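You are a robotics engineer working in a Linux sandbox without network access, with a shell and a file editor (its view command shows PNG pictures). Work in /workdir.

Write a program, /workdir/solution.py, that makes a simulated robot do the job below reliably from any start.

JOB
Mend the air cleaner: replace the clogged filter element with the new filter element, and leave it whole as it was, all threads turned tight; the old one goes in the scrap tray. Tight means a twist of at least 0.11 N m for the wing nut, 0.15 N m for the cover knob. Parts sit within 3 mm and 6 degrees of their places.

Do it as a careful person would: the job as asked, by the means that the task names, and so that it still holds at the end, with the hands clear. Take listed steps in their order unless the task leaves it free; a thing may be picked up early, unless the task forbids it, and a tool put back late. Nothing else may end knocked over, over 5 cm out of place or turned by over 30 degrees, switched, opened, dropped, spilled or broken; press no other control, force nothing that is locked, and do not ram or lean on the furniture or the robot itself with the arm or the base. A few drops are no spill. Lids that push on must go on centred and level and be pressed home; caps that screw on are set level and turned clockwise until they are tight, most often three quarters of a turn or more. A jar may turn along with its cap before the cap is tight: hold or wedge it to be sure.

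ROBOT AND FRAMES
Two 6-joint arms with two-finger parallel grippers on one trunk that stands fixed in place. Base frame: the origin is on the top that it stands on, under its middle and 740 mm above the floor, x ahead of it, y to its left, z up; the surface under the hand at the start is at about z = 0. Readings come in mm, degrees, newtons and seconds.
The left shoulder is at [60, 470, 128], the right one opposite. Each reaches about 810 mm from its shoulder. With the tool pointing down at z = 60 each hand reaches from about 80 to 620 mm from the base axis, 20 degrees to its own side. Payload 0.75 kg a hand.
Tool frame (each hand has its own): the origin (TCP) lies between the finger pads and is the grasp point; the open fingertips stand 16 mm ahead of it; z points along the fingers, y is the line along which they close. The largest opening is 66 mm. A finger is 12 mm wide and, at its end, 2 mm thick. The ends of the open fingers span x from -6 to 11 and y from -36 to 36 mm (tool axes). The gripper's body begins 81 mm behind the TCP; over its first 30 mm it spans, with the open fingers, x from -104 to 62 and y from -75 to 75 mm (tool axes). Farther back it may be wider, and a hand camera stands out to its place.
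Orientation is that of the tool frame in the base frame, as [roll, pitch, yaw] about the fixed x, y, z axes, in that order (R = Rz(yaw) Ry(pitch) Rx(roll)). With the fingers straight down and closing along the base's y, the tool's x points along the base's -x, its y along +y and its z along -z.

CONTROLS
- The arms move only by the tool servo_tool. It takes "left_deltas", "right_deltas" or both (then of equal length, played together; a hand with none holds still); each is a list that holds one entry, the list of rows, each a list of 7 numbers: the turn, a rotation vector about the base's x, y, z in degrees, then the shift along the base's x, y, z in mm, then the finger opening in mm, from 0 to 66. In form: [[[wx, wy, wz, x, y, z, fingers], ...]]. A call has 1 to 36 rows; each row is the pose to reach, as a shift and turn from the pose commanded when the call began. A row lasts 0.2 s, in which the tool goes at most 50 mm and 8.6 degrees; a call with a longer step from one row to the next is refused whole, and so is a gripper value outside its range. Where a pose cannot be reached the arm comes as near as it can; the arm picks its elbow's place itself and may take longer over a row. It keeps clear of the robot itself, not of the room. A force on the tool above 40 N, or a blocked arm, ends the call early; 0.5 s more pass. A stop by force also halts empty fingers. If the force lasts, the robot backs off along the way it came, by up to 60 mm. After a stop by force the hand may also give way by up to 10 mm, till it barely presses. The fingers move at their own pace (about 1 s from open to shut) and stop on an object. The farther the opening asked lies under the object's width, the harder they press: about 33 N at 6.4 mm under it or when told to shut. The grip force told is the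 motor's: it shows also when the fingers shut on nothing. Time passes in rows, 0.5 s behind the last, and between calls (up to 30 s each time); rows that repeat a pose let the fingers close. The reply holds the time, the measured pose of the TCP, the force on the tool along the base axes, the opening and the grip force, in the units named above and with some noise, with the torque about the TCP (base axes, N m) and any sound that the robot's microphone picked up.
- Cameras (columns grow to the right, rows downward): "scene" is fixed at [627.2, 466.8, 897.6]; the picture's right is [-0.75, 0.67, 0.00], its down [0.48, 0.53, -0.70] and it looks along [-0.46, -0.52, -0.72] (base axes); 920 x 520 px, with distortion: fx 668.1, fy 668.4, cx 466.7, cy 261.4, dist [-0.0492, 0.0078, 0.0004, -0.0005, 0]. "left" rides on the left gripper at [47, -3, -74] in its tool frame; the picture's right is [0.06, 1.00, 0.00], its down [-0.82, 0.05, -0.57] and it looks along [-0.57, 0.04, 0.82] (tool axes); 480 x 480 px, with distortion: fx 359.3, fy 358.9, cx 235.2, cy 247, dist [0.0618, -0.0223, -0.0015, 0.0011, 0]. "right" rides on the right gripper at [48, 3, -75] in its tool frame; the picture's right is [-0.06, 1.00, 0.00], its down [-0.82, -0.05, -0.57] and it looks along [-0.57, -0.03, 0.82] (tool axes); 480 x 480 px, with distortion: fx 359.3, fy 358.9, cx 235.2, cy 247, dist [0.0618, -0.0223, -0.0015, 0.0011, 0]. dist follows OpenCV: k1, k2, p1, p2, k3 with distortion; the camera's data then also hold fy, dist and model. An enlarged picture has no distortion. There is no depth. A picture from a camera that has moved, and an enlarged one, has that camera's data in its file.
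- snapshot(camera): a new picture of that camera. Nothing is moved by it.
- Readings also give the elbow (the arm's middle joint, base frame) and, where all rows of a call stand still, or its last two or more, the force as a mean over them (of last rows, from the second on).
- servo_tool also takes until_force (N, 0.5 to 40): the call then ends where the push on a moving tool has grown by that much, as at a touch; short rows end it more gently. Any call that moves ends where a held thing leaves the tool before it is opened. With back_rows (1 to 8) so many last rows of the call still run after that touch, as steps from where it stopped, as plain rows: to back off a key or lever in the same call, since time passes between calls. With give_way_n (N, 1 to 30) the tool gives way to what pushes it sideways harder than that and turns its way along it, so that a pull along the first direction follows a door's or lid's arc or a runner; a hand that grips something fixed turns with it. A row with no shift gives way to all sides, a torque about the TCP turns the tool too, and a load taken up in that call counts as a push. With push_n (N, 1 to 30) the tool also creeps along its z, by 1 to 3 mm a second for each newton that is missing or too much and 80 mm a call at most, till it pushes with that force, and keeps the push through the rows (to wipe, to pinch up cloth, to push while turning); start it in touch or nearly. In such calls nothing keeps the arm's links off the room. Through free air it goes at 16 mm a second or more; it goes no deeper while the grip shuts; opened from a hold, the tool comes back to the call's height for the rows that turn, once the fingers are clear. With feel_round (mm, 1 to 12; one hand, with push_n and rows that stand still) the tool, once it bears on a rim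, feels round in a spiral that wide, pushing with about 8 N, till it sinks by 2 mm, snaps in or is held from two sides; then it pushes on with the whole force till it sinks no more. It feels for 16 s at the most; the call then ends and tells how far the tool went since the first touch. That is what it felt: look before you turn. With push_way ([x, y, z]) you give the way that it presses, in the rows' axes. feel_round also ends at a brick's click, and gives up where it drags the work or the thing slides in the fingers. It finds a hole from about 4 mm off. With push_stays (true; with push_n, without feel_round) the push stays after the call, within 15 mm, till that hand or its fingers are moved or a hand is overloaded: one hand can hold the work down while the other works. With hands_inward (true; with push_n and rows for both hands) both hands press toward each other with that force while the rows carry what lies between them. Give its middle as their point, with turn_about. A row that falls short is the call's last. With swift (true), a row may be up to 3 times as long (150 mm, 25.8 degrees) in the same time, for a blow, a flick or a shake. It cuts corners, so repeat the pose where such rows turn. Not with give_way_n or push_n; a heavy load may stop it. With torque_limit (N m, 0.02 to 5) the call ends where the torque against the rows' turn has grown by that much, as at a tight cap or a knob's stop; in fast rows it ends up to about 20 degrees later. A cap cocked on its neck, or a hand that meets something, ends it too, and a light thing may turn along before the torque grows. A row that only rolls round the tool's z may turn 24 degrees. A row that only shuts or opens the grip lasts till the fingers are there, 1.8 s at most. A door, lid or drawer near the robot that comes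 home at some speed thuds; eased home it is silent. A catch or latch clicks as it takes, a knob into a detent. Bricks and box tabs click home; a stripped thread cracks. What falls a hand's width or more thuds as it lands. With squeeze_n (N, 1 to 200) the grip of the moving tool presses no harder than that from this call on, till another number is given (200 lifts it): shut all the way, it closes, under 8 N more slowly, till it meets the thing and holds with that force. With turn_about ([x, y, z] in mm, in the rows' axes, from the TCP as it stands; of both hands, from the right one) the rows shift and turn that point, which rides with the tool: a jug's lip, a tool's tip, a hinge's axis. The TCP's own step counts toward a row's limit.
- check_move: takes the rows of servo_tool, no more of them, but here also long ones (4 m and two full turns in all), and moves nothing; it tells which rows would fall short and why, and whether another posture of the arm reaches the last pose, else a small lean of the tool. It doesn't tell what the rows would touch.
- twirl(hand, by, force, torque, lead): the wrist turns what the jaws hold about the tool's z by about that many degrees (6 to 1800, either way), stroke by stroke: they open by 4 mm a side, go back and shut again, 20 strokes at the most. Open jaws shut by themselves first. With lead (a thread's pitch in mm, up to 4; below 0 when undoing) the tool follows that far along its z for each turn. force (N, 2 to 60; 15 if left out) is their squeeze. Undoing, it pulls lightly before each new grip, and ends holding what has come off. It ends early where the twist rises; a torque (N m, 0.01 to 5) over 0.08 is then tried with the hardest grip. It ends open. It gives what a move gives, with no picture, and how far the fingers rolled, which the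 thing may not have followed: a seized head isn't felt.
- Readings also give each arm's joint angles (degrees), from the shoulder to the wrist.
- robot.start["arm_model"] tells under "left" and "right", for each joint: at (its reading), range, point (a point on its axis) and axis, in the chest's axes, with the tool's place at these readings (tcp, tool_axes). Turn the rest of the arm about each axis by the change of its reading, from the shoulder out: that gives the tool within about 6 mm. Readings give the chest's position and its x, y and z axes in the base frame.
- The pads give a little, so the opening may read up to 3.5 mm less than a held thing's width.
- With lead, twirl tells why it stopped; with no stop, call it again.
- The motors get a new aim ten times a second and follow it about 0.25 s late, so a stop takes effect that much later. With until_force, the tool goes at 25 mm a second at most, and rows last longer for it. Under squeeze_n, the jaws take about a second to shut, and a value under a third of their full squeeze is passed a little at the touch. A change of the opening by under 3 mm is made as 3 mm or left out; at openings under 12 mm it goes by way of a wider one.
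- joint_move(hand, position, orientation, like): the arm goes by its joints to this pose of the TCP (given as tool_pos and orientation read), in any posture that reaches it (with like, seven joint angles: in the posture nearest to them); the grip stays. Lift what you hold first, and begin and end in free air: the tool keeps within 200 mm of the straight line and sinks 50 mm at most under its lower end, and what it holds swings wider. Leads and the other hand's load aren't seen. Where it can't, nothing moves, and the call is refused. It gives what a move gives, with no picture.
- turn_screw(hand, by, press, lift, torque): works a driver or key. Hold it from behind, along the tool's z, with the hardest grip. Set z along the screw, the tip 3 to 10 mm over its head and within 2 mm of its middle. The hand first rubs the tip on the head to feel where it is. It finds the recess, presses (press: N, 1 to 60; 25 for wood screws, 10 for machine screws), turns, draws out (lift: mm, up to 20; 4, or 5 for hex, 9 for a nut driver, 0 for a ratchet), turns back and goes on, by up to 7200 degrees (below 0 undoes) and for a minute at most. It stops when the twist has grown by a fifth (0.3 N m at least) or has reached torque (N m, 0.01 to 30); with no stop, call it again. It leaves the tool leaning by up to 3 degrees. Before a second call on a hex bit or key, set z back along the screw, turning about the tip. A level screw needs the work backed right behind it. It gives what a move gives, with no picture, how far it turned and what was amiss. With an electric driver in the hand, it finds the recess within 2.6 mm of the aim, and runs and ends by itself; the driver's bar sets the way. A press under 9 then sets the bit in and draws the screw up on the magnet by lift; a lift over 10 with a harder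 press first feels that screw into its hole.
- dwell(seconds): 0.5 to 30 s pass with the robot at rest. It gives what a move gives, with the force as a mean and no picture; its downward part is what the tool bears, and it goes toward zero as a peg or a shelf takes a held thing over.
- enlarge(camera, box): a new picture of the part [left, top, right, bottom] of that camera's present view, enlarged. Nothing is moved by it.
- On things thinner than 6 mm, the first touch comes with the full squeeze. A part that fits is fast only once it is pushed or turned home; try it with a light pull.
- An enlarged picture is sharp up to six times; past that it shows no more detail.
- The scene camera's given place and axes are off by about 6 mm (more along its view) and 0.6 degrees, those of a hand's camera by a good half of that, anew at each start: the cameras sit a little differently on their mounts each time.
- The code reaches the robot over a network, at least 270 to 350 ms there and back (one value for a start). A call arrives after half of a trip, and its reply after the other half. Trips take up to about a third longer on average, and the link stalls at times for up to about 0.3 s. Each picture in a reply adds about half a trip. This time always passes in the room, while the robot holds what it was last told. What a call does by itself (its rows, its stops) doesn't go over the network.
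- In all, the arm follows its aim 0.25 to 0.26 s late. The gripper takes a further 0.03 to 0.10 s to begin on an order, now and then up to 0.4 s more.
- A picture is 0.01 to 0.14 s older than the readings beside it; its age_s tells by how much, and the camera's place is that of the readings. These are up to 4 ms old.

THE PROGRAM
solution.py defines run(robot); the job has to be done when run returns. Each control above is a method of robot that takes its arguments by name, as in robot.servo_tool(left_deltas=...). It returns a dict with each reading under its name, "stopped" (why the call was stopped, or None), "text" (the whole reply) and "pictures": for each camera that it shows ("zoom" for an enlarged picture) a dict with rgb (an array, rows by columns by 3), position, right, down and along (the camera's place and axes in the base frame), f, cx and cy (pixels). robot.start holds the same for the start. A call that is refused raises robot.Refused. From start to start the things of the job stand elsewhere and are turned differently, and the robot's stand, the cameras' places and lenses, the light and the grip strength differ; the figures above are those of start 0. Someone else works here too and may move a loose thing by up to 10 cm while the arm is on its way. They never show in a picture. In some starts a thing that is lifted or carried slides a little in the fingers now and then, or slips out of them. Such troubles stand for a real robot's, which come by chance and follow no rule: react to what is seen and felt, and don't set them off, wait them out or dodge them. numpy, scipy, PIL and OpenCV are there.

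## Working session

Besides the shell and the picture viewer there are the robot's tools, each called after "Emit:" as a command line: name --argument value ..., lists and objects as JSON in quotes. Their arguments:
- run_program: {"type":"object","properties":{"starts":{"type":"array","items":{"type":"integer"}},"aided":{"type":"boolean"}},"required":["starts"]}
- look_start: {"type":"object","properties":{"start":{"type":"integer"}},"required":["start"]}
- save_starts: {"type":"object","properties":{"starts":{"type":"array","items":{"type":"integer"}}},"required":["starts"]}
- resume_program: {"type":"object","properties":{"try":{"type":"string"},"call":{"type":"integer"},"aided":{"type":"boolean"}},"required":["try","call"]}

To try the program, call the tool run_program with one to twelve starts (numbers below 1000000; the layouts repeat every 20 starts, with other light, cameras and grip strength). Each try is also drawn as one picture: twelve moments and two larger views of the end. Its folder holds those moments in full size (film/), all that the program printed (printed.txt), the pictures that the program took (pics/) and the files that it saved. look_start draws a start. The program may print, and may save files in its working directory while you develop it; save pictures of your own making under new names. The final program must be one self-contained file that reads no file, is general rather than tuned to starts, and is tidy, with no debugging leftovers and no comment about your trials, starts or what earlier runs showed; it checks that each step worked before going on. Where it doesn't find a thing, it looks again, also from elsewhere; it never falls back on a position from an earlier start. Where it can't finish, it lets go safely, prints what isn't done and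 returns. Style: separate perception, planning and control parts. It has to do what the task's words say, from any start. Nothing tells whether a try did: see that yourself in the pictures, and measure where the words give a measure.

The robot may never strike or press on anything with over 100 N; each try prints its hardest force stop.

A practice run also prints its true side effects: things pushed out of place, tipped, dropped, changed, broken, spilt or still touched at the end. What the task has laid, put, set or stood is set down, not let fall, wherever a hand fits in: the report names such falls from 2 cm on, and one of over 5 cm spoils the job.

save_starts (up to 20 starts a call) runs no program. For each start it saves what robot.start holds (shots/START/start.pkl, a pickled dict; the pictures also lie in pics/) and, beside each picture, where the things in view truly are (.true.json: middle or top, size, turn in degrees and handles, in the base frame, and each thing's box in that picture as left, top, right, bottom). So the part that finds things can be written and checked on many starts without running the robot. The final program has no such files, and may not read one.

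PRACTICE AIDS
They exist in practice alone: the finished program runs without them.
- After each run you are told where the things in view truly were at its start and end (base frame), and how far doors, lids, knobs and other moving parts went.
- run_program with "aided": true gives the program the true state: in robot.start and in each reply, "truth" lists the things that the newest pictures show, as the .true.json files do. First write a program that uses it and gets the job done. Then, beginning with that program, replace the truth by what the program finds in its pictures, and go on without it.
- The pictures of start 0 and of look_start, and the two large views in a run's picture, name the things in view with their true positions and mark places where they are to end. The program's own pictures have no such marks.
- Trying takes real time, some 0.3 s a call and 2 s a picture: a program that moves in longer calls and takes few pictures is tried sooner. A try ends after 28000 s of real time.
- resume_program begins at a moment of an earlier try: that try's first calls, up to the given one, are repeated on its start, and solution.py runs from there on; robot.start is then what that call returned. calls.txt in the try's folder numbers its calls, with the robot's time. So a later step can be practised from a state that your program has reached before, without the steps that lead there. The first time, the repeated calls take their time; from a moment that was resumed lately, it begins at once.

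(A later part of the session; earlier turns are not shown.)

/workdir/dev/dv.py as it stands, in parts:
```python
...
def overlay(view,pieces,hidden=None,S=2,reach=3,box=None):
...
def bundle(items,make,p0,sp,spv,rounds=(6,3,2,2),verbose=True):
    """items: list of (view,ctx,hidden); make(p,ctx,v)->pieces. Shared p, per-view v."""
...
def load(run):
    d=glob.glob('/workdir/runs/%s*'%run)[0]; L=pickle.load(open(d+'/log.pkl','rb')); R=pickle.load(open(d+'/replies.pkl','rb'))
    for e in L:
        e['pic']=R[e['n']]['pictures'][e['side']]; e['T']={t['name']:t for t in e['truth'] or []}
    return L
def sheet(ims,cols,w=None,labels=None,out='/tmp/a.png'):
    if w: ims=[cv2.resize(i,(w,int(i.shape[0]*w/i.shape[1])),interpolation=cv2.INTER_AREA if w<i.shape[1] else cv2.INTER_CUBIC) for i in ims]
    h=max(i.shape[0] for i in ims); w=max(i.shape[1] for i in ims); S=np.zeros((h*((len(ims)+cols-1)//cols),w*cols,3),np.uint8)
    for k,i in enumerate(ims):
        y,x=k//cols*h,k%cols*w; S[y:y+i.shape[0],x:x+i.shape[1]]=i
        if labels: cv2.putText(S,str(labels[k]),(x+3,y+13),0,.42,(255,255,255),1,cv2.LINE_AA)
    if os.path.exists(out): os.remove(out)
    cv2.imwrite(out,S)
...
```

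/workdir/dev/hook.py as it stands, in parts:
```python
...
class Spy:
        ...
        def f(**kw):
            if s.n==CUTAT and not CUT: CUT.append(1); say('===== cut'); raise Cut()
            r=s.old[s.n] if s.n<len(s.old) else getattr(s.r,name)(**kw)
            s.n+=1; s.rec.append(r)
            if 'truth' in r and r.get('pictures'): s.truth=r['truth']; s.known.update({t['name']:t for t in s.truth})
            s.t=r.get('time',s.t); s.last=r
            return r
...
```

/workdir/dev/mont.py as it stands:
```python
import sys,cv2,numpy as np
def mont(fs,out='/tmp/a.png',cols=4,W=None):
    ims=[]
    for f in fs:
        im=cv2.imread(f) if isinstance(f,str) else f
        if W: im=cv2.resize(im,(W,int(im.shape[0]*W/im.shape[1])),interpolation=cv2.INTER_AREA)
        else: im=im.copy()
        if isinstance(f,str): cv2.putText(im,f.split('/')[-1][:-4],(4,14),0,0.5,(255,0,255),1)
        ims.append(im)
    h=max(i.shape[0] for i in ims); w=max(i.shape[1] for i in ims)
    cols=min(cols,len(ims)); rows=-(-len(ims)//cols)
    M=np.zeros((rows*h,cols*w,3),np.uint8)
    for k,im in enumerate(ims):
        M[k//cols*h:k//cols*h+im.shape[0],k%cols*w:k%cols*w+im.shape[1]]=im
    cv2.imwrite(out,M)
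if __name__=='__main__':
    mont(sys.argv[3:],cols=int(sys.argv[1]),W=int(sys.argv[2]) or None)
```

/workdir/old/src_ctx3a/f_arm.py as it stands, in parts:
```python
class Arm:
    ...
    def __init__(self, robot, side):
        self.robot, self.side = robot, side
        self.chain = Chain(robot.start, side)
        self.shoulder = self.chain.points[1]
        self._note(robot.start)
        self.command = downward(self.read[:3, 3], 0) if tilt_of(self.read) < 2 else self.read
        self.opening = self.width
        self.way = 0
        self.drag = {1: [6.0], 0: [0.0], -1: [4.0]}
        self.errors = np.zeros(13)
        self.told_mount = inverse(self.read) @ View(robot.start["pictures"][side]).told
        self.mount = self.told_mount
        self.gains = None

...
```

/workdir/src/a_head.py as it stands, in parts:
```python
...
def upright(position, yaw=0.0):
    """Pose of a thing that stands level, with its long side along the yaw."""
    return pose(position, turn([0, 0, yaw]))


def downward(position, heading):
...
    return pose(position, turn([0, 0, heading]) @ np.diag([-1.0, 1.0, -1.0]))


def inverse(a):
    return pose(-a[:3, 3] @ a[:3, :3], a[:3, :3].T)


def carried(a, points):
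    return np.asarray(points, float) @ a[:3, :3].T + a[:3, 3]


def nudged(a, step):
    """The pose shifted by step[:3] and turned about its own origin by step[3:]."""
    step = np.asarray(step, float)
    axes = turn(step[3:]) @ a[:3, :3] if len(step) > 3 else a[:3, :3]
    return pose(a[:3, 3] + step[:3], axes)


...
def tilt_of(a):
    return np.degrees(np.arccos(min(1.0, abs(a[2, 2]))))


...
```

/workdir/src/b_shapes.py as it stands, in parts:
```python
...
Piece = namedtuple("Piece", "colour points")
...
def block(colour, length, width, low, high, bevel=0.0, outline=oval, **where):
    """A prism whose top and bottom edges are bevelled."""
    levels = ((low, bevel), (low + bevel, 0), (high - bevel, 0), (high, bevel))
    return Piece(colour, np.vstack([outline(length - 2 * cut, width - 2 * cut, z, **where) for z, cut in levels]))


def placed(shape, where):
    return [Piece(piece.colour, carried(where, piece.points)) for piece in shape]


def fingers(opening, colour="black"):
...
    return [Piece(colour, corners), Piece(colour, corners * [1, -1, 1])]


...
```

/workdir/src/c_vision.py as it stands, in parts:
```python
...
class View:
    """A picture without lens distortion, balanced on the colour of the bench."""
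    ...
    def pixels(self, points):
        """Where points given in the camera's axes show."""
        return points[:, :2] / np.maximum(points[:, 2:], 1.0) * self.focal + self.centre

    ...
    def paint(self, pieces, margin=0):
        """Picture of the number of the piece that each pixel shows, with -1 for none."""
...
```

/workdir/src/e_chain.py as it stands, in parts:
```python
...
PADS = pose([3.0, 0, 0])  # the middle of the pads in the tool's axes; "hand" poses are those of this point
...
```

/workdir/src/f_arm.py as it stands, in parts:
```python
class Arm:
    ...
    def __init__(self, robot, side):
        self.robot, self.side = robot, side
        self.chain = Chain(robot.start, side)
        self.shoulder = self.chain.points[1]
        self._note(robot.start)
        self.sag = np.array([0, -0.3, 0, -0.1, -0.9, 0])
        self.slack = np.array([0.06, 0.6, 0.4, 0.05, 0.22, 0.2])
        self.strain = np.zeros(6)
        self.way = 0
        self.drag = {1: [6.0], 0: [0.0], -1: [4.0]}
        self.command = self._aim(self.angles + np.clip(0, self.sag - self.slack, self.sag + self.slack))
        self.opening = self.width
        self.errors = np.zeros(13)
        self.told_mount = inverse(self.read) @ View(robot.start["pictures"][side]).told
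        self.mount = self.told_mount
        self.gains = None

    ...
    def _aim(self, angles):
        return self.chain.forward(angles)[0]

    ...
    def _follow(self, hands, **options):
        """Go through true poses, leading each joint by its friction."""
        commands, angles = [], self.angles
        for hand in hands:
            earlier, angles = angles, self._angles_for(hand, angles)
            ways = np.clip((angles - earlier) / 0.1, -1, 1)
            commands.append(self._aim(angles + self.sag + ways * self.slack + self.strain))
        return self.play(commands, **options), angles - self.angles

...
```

```bash
cd /workdir; python3 - <<'E'
s=open('src/f_arm.py').read()
s=s.replace("np.array([0.06, 0.6, 0.4, 0.05, 0.22, 0.2])","np.array([0.18, 0.72, 0.42, 0.1, 0.22, 0.2])").replace("np.array([0, -0.3, 0, -0.1, -0.9, 0])","np.array([0, -0.3, -0.2, 0, -0.8, 0])").replace("(angles - earlier) / 0.1","(angles - earlier) / 0.06")
s=s.replace("""        self.command = self._aim(self.angles + np.clip(0, self.sag - self.slack, self.sag + self.slack))
        self.opening = self.width""","""        self.command = downward(self.read[:3, 3], 0) if tilt_of(self.read) < 2 else self.read
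        self.opening = self.width""")
open('src/f_arm.py','w').write(s)
E
cat > dev/t_shape.py <<'E'
from dv import *
L=load('023'); which=sys.argv[1:]
def ngon(n,r,z,ph=0): a=np.radians(ph+np.arange(n)*360/n); return np.c_[r*np.cos(a),r*np.sin(a),np.full(n,float(z))]
def knob(p): return [block('black',18,18,0,6)]+[Piece('black',np.vstack([ngon(6,r,z,ph) for r,z in((p[0]-p[1],p[2]),(p[0],p[2]+p[3]),(p[0],22-p[4]),(p[0]-p[5],22))])) for ph in(0,30)]
def nut(p):
    w=np.array([[p[2]+a*p[4]*np.cos(p[6]/10)-b*p[5]*np.sin(p[6]/10),y*p[7],p[3]+a*p[4]*np.sin(p[6]/10)+b*p[5]*np.cos(p[6]/10)] for a in(-1,1) for b in(-1,1) for y in(-1,1)])
    return [block('grey',p[0],p[0],0,p[1],.5),Piece('grey',w),Piece('grey',w*[-1,1,1])]
def elem(col): return lambda p:[block(None,83,45,0,4),block(None,80,42,4,42),block(col,p[0],p[1],46-p[2],46,p[3])]
M=dict(knob=('cover knob',knob,[18,2,6,2,2,2],[1,2,2,2,2,2]),nut=('wing nut',nut,[16,9,12,11,7,3,7,1.5],[.5,1,2,2,2,2,2,.5]),
 washer=('wide washer',lambda p:[block('yellow',p[0],p[0],0,p[1],p[2])],[35,4,.5],[.5,.3,.3]),seal=('sealing washer',lambda p:[block('blue',p[0],p[0],0,p[1],p[2])],[28,8,1],[.5,.3,.5]),
 new=('new filter element',elem('orange'),[83,45,4,1],[1,1,1,.5]),old=('clogged filter element',elem('brown'),[83,45,4,1],[1,1,1,.5]),
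 sleeve=('foam sleeve',lambda p:[block('grey',p[0],p[1],0,34,p[2])],[96,58,.5],[1,1,.5]))
ims=[]
for key in which:
    name,shape,p0,sp=M[key]; items=[]
    for e in L:
        t=e['T'].get(name)
        if not t or not(e['tag'].split(' ')[0] in('parked','over2','held') ): continue
        z=t['foot_top_z'][0]; held=z>5
        if held and name not in e['tag']: continue
        if key=='sleeve' and held: continue
        P=upright([*t['centre'][:2],z],t['yaw']); v=View(e['pic'],e['gains']); mount=inverse(PADS)@e['mount']
        hid=v.paint(placed(fingers(e['width']),inverse(mount)),3)>=0
        q=carried(inverse(e['camera'])@P,[0,0,5]); px=v.pixels(q[None])[0]
        if q[2]>230 or px.min()<30 or px.max()>450 or hid[int(px[1]),int(px[0])]: continue
        items.append((v,(inverse(e['camera']),P,held),hid))
    def make(p,ctx,x): return placed(shape(p),ctx[0]@nudged(ctx[1],x*([1,1,1,1,1,1] if ctx[2] else [1,1,.4,.2,.2,1])))
    print(key,len(items)); p,V,st=bundle(items,make,p0,sp,[1,1,1,1,1,3],rounds=(6,3,2,2),verbose=False); print(p,[(round(f.support,2),round(f.error,2)) for f in st]); print(np.array(V).T)
    for (v,ctx,hid),x in list(zip(items,V))[:4]:
        P=make(p,ctx,x); q=v.pixels(np.vstack([a.points for a in P])); c=(q.max(0)+q.min(0))/2; r=int((q.max(0)-q.min(0)).max()/2+12); im=overlay(v,P,hid,S=3)
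        ims.append(cv2.resize(cv2.getRectSubPix(im,(6*r,6*r),tuple(c*3)),(350,350),interpolation=cv2.INTER_AREA))
sheet(ims,4)
E
cd dev; python3 t_shape.py knob nut washer seal
```

```text
knob 12
[17.36  1.56  4.35  2.66  3.58  3.05] [(np.float64(0.93), 0.43), (np.float64(0.95), 0.3), (np.float64(0.84), 0.24), (np.float64(0.84), 0.21), (np.float64(0.77), 0.34), (np.float64(0.71), 0.37), (np.float64(0.63), 0.39), (np.float64(0.68), 0.35), (np.float64(0.66), 0.35), (np.float64(0.71), 0.21), (np.float64(0.86), 0.25), (np.float64(0.99), 0.25)]
[[ 0.11 -0.81 -1.46 -1.15 -2.06 -1.69 -2.22 -1.91 -2.32 -1.69 -1.51  0.13]
 [ 0.    0.81  0.51  1.02  1.04  0.85  1.68  1.8   1.5   1.02  0.39  0.32]
 [ 1.44  1.21 -0.55 -0.45 -0.61 -0.63 -1.41 -1.17 -1.13 -0.25 -0.49  0.5 ]
 [-0.02 -0.04 -0.01 -0.05  0.    0.01  0.03 -0.01  0.02 -0.05 -0.05 -0.06]
 [ 0.44  0.2  -0.02 -0.03 -0.06 -0.06 -0.11 -0.09 -0.09 -0.08 -0.05  0.11]
 [ 0.87  1.09  0.57  0.48  0.95  0.61 -0.32 -0.25  0.01  1.    0.51  0.59]]
nut 9
[15.46  7.73 12.36 10.05  6.62  1.83  7.48  1.42] [(np.float64(0.64), 0.35), (np.float64(0.61), 0.55), (np.float64(0.8), 0.53), (np.float64(0.77), 0.89), (np.float64(0.64), 0.25), (np.float64(0.69), 0.33), (np.float64(0.73), 0.31), (np.float64(0.82), 0.33), (np.float64(0.7), 0.37)]
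[[-0.21 -1.29 -0.92 -0.19 -1.51 -1.12 -1.65 -1.21 -0.36]
 [-0.84 -1.84 -0.76  0.13  0.59  0.9   0.56  0.34 -0.83]
 [ 0.12  0.75  0.07 -0.07 -0.33 -0.4  -0.27 -0.02  0.27]
 [-0.05  0.13  0.1   0.01 -0.01  0.    0.    0.04 -0.24]
 [-0.25 -0.22 -0.03  0.01 -0.01 -0.    0.01  0.03  0.68]
 [ 3.67 -0.23  0.15  1.44  3.19  2.54  3.01 -0.11  0.34]]
washer 6
[33.42  3.88  0.56] [(np.float64(0.86), 0.37), (np.float64(0.87), 0.15), (np.float64(1.0), 0.17), (np.float64(0.96), 0.3), (np.float64(0.98), 0.15), (np.float64(0.87), 0.4)]
[[ 0.03 -1.59 -0.86 -0.52 -1.32 -0.86]
 [ 0.93  2.22  0.92  0.57  0.6   2.5 ]
 [ 1.38  1.1  -1.25 -0.47 -0.88  1.85]
 [-0.49 -0.65  0.15  0.09  0.06 -1.17]
 [ 0.2  -0.3   0.02  0.03  0.02 -0.36]
 [ 0.22 -0.21  0.38  0.23  0.2  -0.26]]
seal 7
[27.48  7.94  0.86] [(np.float64(1.0), 0.06), (np.float64(1.0), 0.08), (np.float64(1.0), 0.16), (np.float64(1.0), 0.11), (0.0, inf), (np.float64(0.99), 0.11), (np.float64(1.0), 0.45)]
[[ 0.07 -1.37 -1.47 -1.13  0.   -1.92 -0.45]
 [ 0.79  1.29  0.59  0.84  0.    0.67  1.11]
 [ 0.36  0.52 -0.54 -0.35  0.    0.02 -0.09]
 [-0.   -0.37  0.01 -0.01  0.   -0.02 -0.57]
 [-0.05 -0.21 -0.04 -0.02  0.   -0.01  0.16]
 [ 0.05 -0.13 -0.04  0.03  0.   -0.32 -0.06]]
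```

View /tmp/a.png

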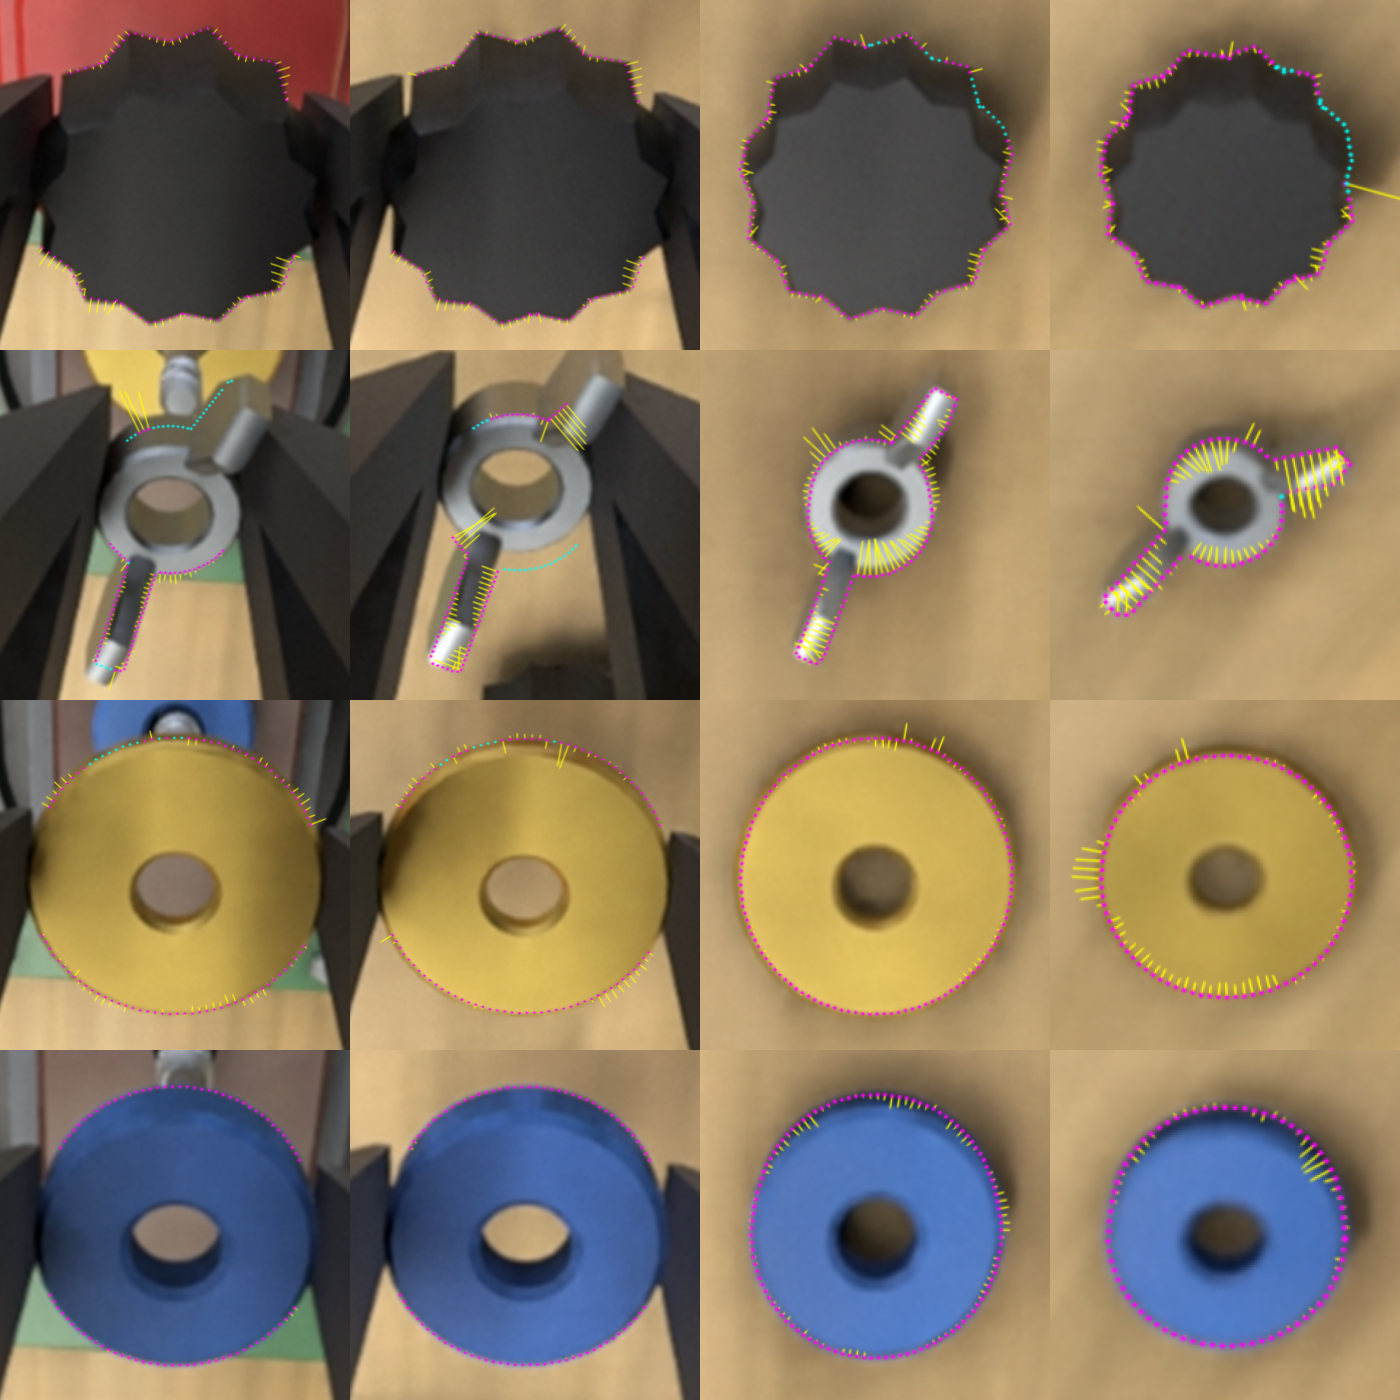

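```bash
cd /workdir; ls . src dev runs; cat src/a_head.py src/b_shapes.py
```

```text
.:
__pycache__
dev
old
pics
runs
shots
solution.py
src
start0

dev:
build.sh
dv.py
e.py
e1.py
e2.py
geo.py
hook.py
kin.py
lib0.py
mont.py
plate0.py
replay.py
s4.py
show.sh
t_band.py
t_clean.py
t_err.py
t_err2.py
t_fing.py
t_fing2.py
t_fric.py
t_gl.py
t_res.py
t_shape.py
t_st.py
x1.py
x2.py
x3.py
x4.py
x5.py
x6.py
x7.py
x8.py

runs:
002_start5
003_start4
004_start4
005_start4
006_start4
007_start4
008_start4
009_start4
010_start4
011_start4
012_start4
013_start0
013_start11
013_start12
013_start4
014_start0
014_start12
014_start4
015_start0
015_start12
015_start14
015_start4
016_start4
017_start4
018_start4
019_start4
020_start4
021_start4
022_start4
023_start4
024_start0
024_start12
024_start4

src:
a_head.py
b_shapes.py
c_vision.py
e_chain.py
f_arm.py
"""Replace the clogged filter element of an air cleaner with a two-armed robot.

Lengths are in mm and angles in degrees. Poses are 4 x 4 matrices.
"""
from collections import namedtuple

import cv2
import numpy as np
from scipy.optimize import least_squares
from scipy.spatial.transform import Rotation


class Trouble(Exception):
    """A step could not be done."""


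# ======================================================================
# Geometry
# ======================================================================

def turn(vector):
    """Rotation matrix of a rotation vector."""
    return cv2.Rodrigues(np.radians(np.asarray(vector, float)))[0]


def turn_vector(matrix):
    return Rotation.from_matrix(matrix).as_rotvec(degrees=True)


def axes_of(directions):
    """Rotation matrix with these three rounded directions as its columns."""
    return Rotation.from_matrix(np.array(directions, float).T).as_matrix()


def pose(position=(0, 0, 0), axes=None):
    result = np.eye(4)
    result[:3, 3] = position
    if axes is not None:
        result[:3, :3] = axes
    return result


def upright(position, yaw=0.0):
    """Pose of a thing that stands level, with its long side along the yaw."""
    return pose(position, turn([0, 0, yaw]))


def downward(position, heading):
    """Hand pose with the fingers straight down and the camera looking along the heading."""
    return pose(position, turn([0, 0, heading]) @ np.diag([-1.0, 1.0, -1.0]))


def inverse(a):
    return pose(-a[:3, 3] @ a[:3, :3], a[:3, :3].T)


def carried(a, points):
    return np.asarray(points, float) @ a[:3, :3].T + a[:3, 3]


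def nudged(a, step):
    """The pose shifted by step[:3] and turned about its own origin by step[3:]."""
    step = np.asarray(step, float)
    axes = turn(step[3:]) @ a[:3, :3] if len(step) > 3 else a[:3, :3]
    return pose(a[:3, 3] + step[:3], axes)


def gap(a, b):
    """The step that takes pose a to pose b."""
    return np.r_[b[:3, 3] - a[:3, 3], turn_vector(b[:3, :3] @ a[:3, :3].T)]


def yaw_of(a):
    return np.degrees(np.arctan2(a[1, 0], a[0, 0]))


def heading_of(hand):
    return np.degrees(np.arctan2(-hand[1, 0], -hand[0, 0]))


def tilt_of(a):
    return np.degrees(np.arccos(min(1.0, abs(a[2, 2]))))


def wrapped(angle, period=360.0):
    return (angle + period / 2) % period - period / 2


def along(heading):
    return np.array([np.cos(np.radians(heading)), np.sin(np.radians(heading)), 0.0])


def norm(vector):
    return float(np.linalg.norm(vector))


# ======================================================================
# Shapes of the things: convex pieces, listed from the bottom up, with the
# origin under the middle and x along the long side
# ======================================================================

Piece = namedtuple("Piece", "colour points")


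def oval(length, width, z, centre=(0, 0)):
    """Level outline with half-round ends; a circle if length and width are equal."""
    angles = np.radians(np.r_[np.linspace(-90, 90, 17), np.linspace(90, 270, 17)])
    ends = np.repeat([1, -1], 17) * (length - width) / 2
    return np.c_[centre[0] + ends + width / 2 * np.cos(angles),
                 centre[1] + width / 2 * np.sin(angles), np.full(34, float(z))]


def oblong(length, width, z):
    return np.array([[i * length / 2, j * width / 2, z] for i, j in ((1, 1), (-1, 1), (-1, -1), (1, -1))], float)


def block(colour, length, width, low, high, bevel=0.0, outline=oval, **where):
    """A prism whose top and bottom edges are bevelled."""
    levels = ((low, bevel), (low + bevel, 0), (high - bevel, 0), (high, bevel))
    return Piece(colour, np.vstack([outline(length - 2 * cut, width - 2 * cut, z, **where) for z, cut in levels]))


def placed(shape, where):
    return [Piece(piece.colour, carried(where, piece.points)) for piece in shape]


def fingers(opening, colour="black"):
    """Both fingers in the hand's axes."""
    corners = np.array([[x, y, 16.2] for x in (5.7, -4.2) for y in (-0.1, 1.6)]
                       + [[x, y, -54] for x in (21.1, -25.5) for y in (4.9, 28.2)]) + [0, opening / 2, 0]
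    return [Piece(colour, corners), Piece(colour, corners * [1, -1, 1])]


PLATE = [block("green", 190, 120, 0, 10, 0.5, oblong)] + [
    block("grey", 8.7, 8.7, 10, 16.5, 0.8, centre=(i * 83.1, j * 48.1)) for i in (1, -1) for j in (1, -1)
] + [block(None, 127, 84, 10, 30)]
STUD_TIP = 117.0

Part = namedtuple("Part", "name shape seat hold width opening squeeze")
KNOB = Part("cover knob", [block("black", 18, 18, 0, 6), block("black", 34.2, 34.2, 5.3, 22, 3.7)],
            seat=110, hold=19, width=33, opening=52, squeeze=200)
COVER = Part("cover", [block("red", 118.2, 76, 3, 49), block("red", 67.6, 52.6, 45, 84, 3.3)],
             seat=26, hold=78, width=51.5, opening=66, squeeze=200)
NUT = Part("wing nut", [block("grey", 16, 16, 0, 9), block("grey", 38, 3, 5, 18, outline=oblong)],
           seat=84, hold=18.2, width=15, opening=50, squeeze=200)
WASHER = Part("wide washer", [block("yellow", 35, 35, 0, 4)],
              seat=80, hold=17, width=34, opening=52, squeeze=200)
SEAL = Part("sealing washer", [block("blue", 28, 28, 0, 8)],
            seat=72, hold=18.5, width=27, opening=44, squeeze=10)
SLEEVE = Part("foam sleeve", [block("grey", 96, 58, 0, 34)],
              seat=26, hold=36, width=57.5, opening=66, squeeze=8)
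OLD_ELEMENT = Part("clogged filter element", [block("brown", 83, 45, 0, 46)],
                   seat=26, hold=48, width=44, opening=62, squeeze=12)
NEW_ELEMENT = Part("new filter element", [block("orange", 83, 45, 0, 46)],
                   seat=26, hold=48, width=44, opening=62, squeeze=12)


def stack(*parts):
    """The cleaner with these parts in their places."""
    return PLATE + [piece for part in parts for piece in placed(part.shape, pose([0, 0, part.seat]))]
```

```bash
cd /workdir; cat src/c_vision.py src/e_chain.py
```

```text
# ======================================================================
# Perception: pictures, colours and outline fits
# ======================================================================

WOOD = np.array([200.0, 170.0, 122.0])


def ramp(value, zero, one):
    return np.clip((value - zero) / (one - zero), 0, 1)


def likeness(rgb, colour):
    """How much white-balanced pixels look like one of the named colours, from 0 to 1."""
    red, green, blue = np.moveaxis(np.maximum(rgb, 0) + 4.0, -1, 0)
    warm, cool = np.log(red / green), np.log(blue / green)
    if colour == "green":
        return ramp(warm, 0.0, -0.14) * ramp(cool, 0.15, 0.0)
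    if colour == "red":
        return ramp(warm, 0.42, 0.62) * ramp(cool + 0.1 * warm, -0.34, -0.2)
    if colour == "orange":
        return ramp(warm, 0.38, 0.55) * ramp(cool, -0.12, -0.26) * ramp(red, 70, 110)
    if colour == "brown":
        return ramp(warm, 0.08, 0.18) * ramp(cool, -0.27, -0.17) * ramp(red, 200, 160)
    if colour == "yellow":
        return ramp(cool, -0.5, -0.75) * ramp(warm, 0.5, 0.35)
    if colour == "blue":
        return ramp(cool, 0.2, 0.4)
    if colour == "grey":
        return ramp(cool, -0.24, -0.12) * ramp(cool, 0.35, 0.25) * ramp(np.abs(warm), 0.2, 0.1)
    if colour == "black":
        return ramp(red, 125, 85) * ramp(warm, 0.6, 0.4) * ramp(warm, -0.25, -0.12)
    raise ValueError(colour)


class View:
    """A picture without lens distortion, balanced on the colour of the bench."""

    def __init__(self, picture, gains=None):
        self.focal = np.array([picture["f"], picture.get("fy", picture["f"])], float)
        self.centre = np.array([picture["cx"], picture["cy"]], float)
        self.told = pose(picture["position"], axes_of([picture["right"], picture["down"], picture["along"]]))
        rgb = np.asarray(picture["rgb"], np.float32)
        self.size = np.array(rgb.shape[1::-1])
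        self.outside = np.zeros(rgb.shape[:2], bool)
        if np.any(picture.get("dist", 0)):
            lens = np.array([[self.focal[0], 0, self.centre[0]], [0, self.focal[1], self.centre[1]], [0, 0, 1]])
            x, y = cv2.initUndistortRectifyMap(lens, np.array(picture["dist"], float), None, lens,
                                               tuple(self.size), cv2.CV_32FC1)
            rgb = cv2.remap(rgb, x, y, cv2.INTER_CUBIC, borderMode=cv2.BORDER_REPLICATE)
            self.outside = (x < 0) | (y < 0) | (x > self.size[0] - 1) | (y > self.size[1] - 1)
        self.gains = self._balance(rgb, gains)
        self.rgb = rgb * self.gains.astype(np.float32)

    @staticmethod
    def _balance(rgb, earlier):
        pixels = np.maximum(rgb[::3, ::3].reshape(-1, 3), 1)
        warm, cool = np.log(pixels[:, 0] / pixels[:, 1]), np.log(pixels[:, 2] / pixels[:, 1])
        wood = (warm > 0.03) & (warm < 0.32) & (cool < -0.17) & (cool > -0.55) & (pixels[:, 1] > 80)
        if wood.mean() < 0.08:
            return np.ones(3) if earlier is None else earlier
        return WOOD / np.median(pixels[wood], axis=0)

    def pixels(self, points):
        """Where points given in the camera's axes show."""
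        return points[:, :2] / np.maximum(points[:, 2:], 1.0) * self.focal + self.centre

    def on_level(self, camera, pixels, z):
        """The points at height z that the pixels show."""
        pixels = np.atleast_2d(pixels)
        rays = np.c_[(pixels - self.centre) / self.focal, np.ones(len(pixels))] @ camera[:3, :3].T
        return camera[:3, 3] + rays * ((z - camera[2, 3]) / np.minimum(rays[:, 2], -1e-3))[:, None]

    def paint(self, pieces, margin=0):
        """Picture of the number of the piece that each pixel shows, with -1 for none."""
        canvas = np.full(self.outside.shape, -1, np.int16)
        for number, piece in enumerate(pieces):
            corners = np.clip(self.pixels(piece.points), -2000, 2000)
            hull = cv2.convexHull(np.round(corners * 8).astype(np.int32))
            cv2.fillConvexPoly(canvas, hull, number, shift=3)
            if margin:
                cv2.polylines(canvas, [hull], True, number, 2 * margin, shift=3)
        return canvas


Edges = namedtuple("Edges", "piece start end share normal pixel")
Fit = namedtuple("Fit", "values support error count")


def visible_edges(view, pieces, fitted, hidden):
    """Points along the outlines of the fitted pieces where two colours should meet."""
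    canvas = view.paint(pieces)
    canvas[hidden | view.outside] = len(pieces)
    canvas = np.pad(canvas, 1, constant_values=len(pieces))
    colours = np.array([piece.colour or "" for piece in pieces] + ["hidden", "bench"])
    found = []
    for number in fitted:
        corners = view.pixels(pieces[number].points)
        start = cv2.convexHull(corners.astype(np.float32), returnPoints=False)[:, 0]
        end = np.roll(start, -1)
        sides = corners[end] - corners[start]
        lengths = np.maximum(np.linalg.norm(sides, axis=1), 1e-6)
        marks = np.r_[0, np.cumsum(lengths)]
        spots = np.arange(0, marks[-1] - 0.01, np.clip(marks[-1] / 120, 2, 6))
        side = np.searchsorted(marks, spots, side="right") - 1
        share = (spots - marks[side]) / lengths[side]
        normal = sides[side][:, ::-1] * [1, -1] / lengths[side][:, None]
        pixel = corners[start[side]] + sides[side] * share[:, None]
        keep = np.ones(len(spots), bool)
        for offset in (-3, -1.5, 1.5, 3.5):
            x, y = np.clip(np.round(pixel + normal * offset).astype(int) + 1, 0, view.size + 1).T
            shown = canvas[y, x]
            same = colours[shown] == pieces[number].colour
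            keep &= same if offset < 0 else ~same & (shown < number)
        found.append([column[keep] for column in
                      (np.full(len(spots), number), start[side], end[side], share, normal, pixel)])
    return Edges(*(np.concatenate(column) for column in zip(*found)))


def edge_offsets(view, pieces, edges, reach):
    """How far along its normal each edge point truly lies; NaN where no such edge shows."""
    steps = np.arange(-reach - 4, reach + 4.01, 0.5)
    lines = edges.pixel[:, None] + edges.normal[:, None] * steps[:, None]
    sideways = (edges.normal[:, ::-1] * [1, -1])[:, None]
    profile = np.mean([cv2.remap(view.rgb, (lines + k * sideways).astype(np.float32), None, cv2.INTER_LINEAR,
                                 borderMode=cv2.BORDER_REPLICATE) for k in (-1, 0, 1)], axis=0)
    inside = np.zeros(profile.shape[:2])
    for number in np.unique(edges.piece):
        rows = edges.piece == number
        inside[rows] = likeness(profile[rows], pieces[number].colour)
    total = np.cumsum(inside, axis=1)
    middle = np.arange(8, len(steps) - 8)
    contrast = (total[:, middle - 1] - total[:, middle - 7] - total[:, middle + 6] + total[:, middle]) / 6
    best = np.argmax(contrast - 0.25 * (steps[middle] / reach) ** 2, axis=1)
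    rows = np.arange(len(best))
    window = profile[rows[:, None], middle[best][:, None] + np.arange(-5, 6)]
    change = window[:, 0] - window[:, -1]
    share = np.einsum("nkc,nc->nk", window - window[:, -1:], change) / (np.sum(change ** 2, axis=1)[:, None] + 1)
    offset = steps[middle[best]] + (np.clip(share, 0, 1).sum(axis=1) - 5.5) / 2
    return np.where(contrast[rows, best] > 0.4, offset, np.nan)


def fit_outlines(view, scene, spread, reaches, hidden=None, start=None):
    """Find the values for which the pieces scene(values), in the camera's axes, match the picture.

    spread is the expected size of each value and reaches are the search widths of the rounds in
    pixels. Pieces without a colour only hide what lies behind them.
    """
    spread = np.asarray(spread, float)
    values = np.zeros(len(spread)) if start is None else np.array(start, float)
    hidden = np.zeros_like(view.outside) if hidden is None else hidden
    result = Fit(values, 0.0, np.inf, 0)
    for reach in reaches:
        pieces = scene(values)
        edges = visible_edges(view, pieces, [k for k, piece in enumerate(pieces) if piece.colour], hidden)
        if len(edges.piece) < 12:
            return Fit(values, 0.0, np.inf, 0)
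        offsets = edge_offsets(view, pieces, edges, reach)
        seen = np.isfinite(offsets)
        if seen.sum() < 10:
            return Fit(values, 0.0, np.inf, 0)
        first = np.cumsum([0] + [len(piece.points) for piece in pieces])[edges.piece]

        def outward(trial):
            corners = view.pixels(np.vstack([piece.points for piece in scene(trial)]))
            share = edges.share[:, None]
            pixel = corners[first + edges.start] * (1 - share) + corners[first + edges.end] * share
            return np.sum((pixel - edges.pixel) * edges.normal, axis=1)[seen]

        slopes = np.array([outward(values + 0.05 * step) / 0.05 for step in np.eye(len(values))]).T
        step, misses = np.zeros(len(values)), offsets[seen]
        for scale in np.geomspace(reach, 0.25 + reach / 8, 6):
            weights = 1 / (1 + (misses / scale) ** 2) ** 2
            normal = slopes.T * weights @ slopes + np.diag(spread ** -2)
            step = np.linalg.solve(normal, slopes.T * weights @ offsets[seen] - values / spread ** 2)
            misses = offsets[seen] - slopes @ step
        values = values + step
        close = np.abs(misses) < 1.5
        result = Fit(values, close.sum() / len(seen), float(np.median(np.abs(misses))), int(close.sum()))
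    return result


# ======================================================================
# Control: one arm
# ======================================================================

JOINTS = [0, 1, 3, 4, 5, 6]
PADS = pose([3.0, 0, 0])  # the middle of the pads in the tool's axes; "hand" poses are those of this point


class Chain:
    """Kinematics of one arm."""

    def __init__(self, start, side):
        model = start["arm_model"][side]
        chest = pose(start["chest position"], axes_of(start["chest axes"]))
        self.zero = np.array(model["at"])[JOINTS]
        self.limits = np.array(model["range"])[JOINTS]
        self.points = carried(chest, np.array(model["point"])[JOINTS])
        self.axes = np.array(model["axis"])[JOINTS] @ chest[:3, :3].T
        self.axes /= np.linalg.norm(self.axes, axis=1, keepdims=True)
        self.hand = chest @ pose(model["tcp"], axes_of(model["tool_axes"])) @ PADS

    def forward(self, angles):
        """The hand's pose, and its step for one degree of each joint."""
        link, axes, points = np.eye(4), [], []
        for axis, point, angle in zip(self.axes, self.points, angles - self.zero):
            axes.append(link[:3, :3] @ axis)
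            points.append(carried(link, point))
            spin = turn(axis * angle)
            link = link @ pose(point - spin @ point, spin)
        hand = link @ self.hand
        shifts = np.radians(np.cross(axes, hand[:3, 3] - np.array(points)))
        return hand, np.vstack([shifts.T, np.array(axes).T])

    def solve(self, hand, guess):
        """Joint angles near the guess for a hand pose."""
        angles = np.array(guess, float)
        for _ in range(30):
            reached, slopes = self.forward(angles)
            step = np.linalg.lstsq(slopes, gap(reached, hand), rcond=1e-6)[0]
            angles += step * min(1.0, 20 / (np.abs(step).max() + 1e-9))
            if np.abs(step).max() < 1e-3:
                break
        return angles
```

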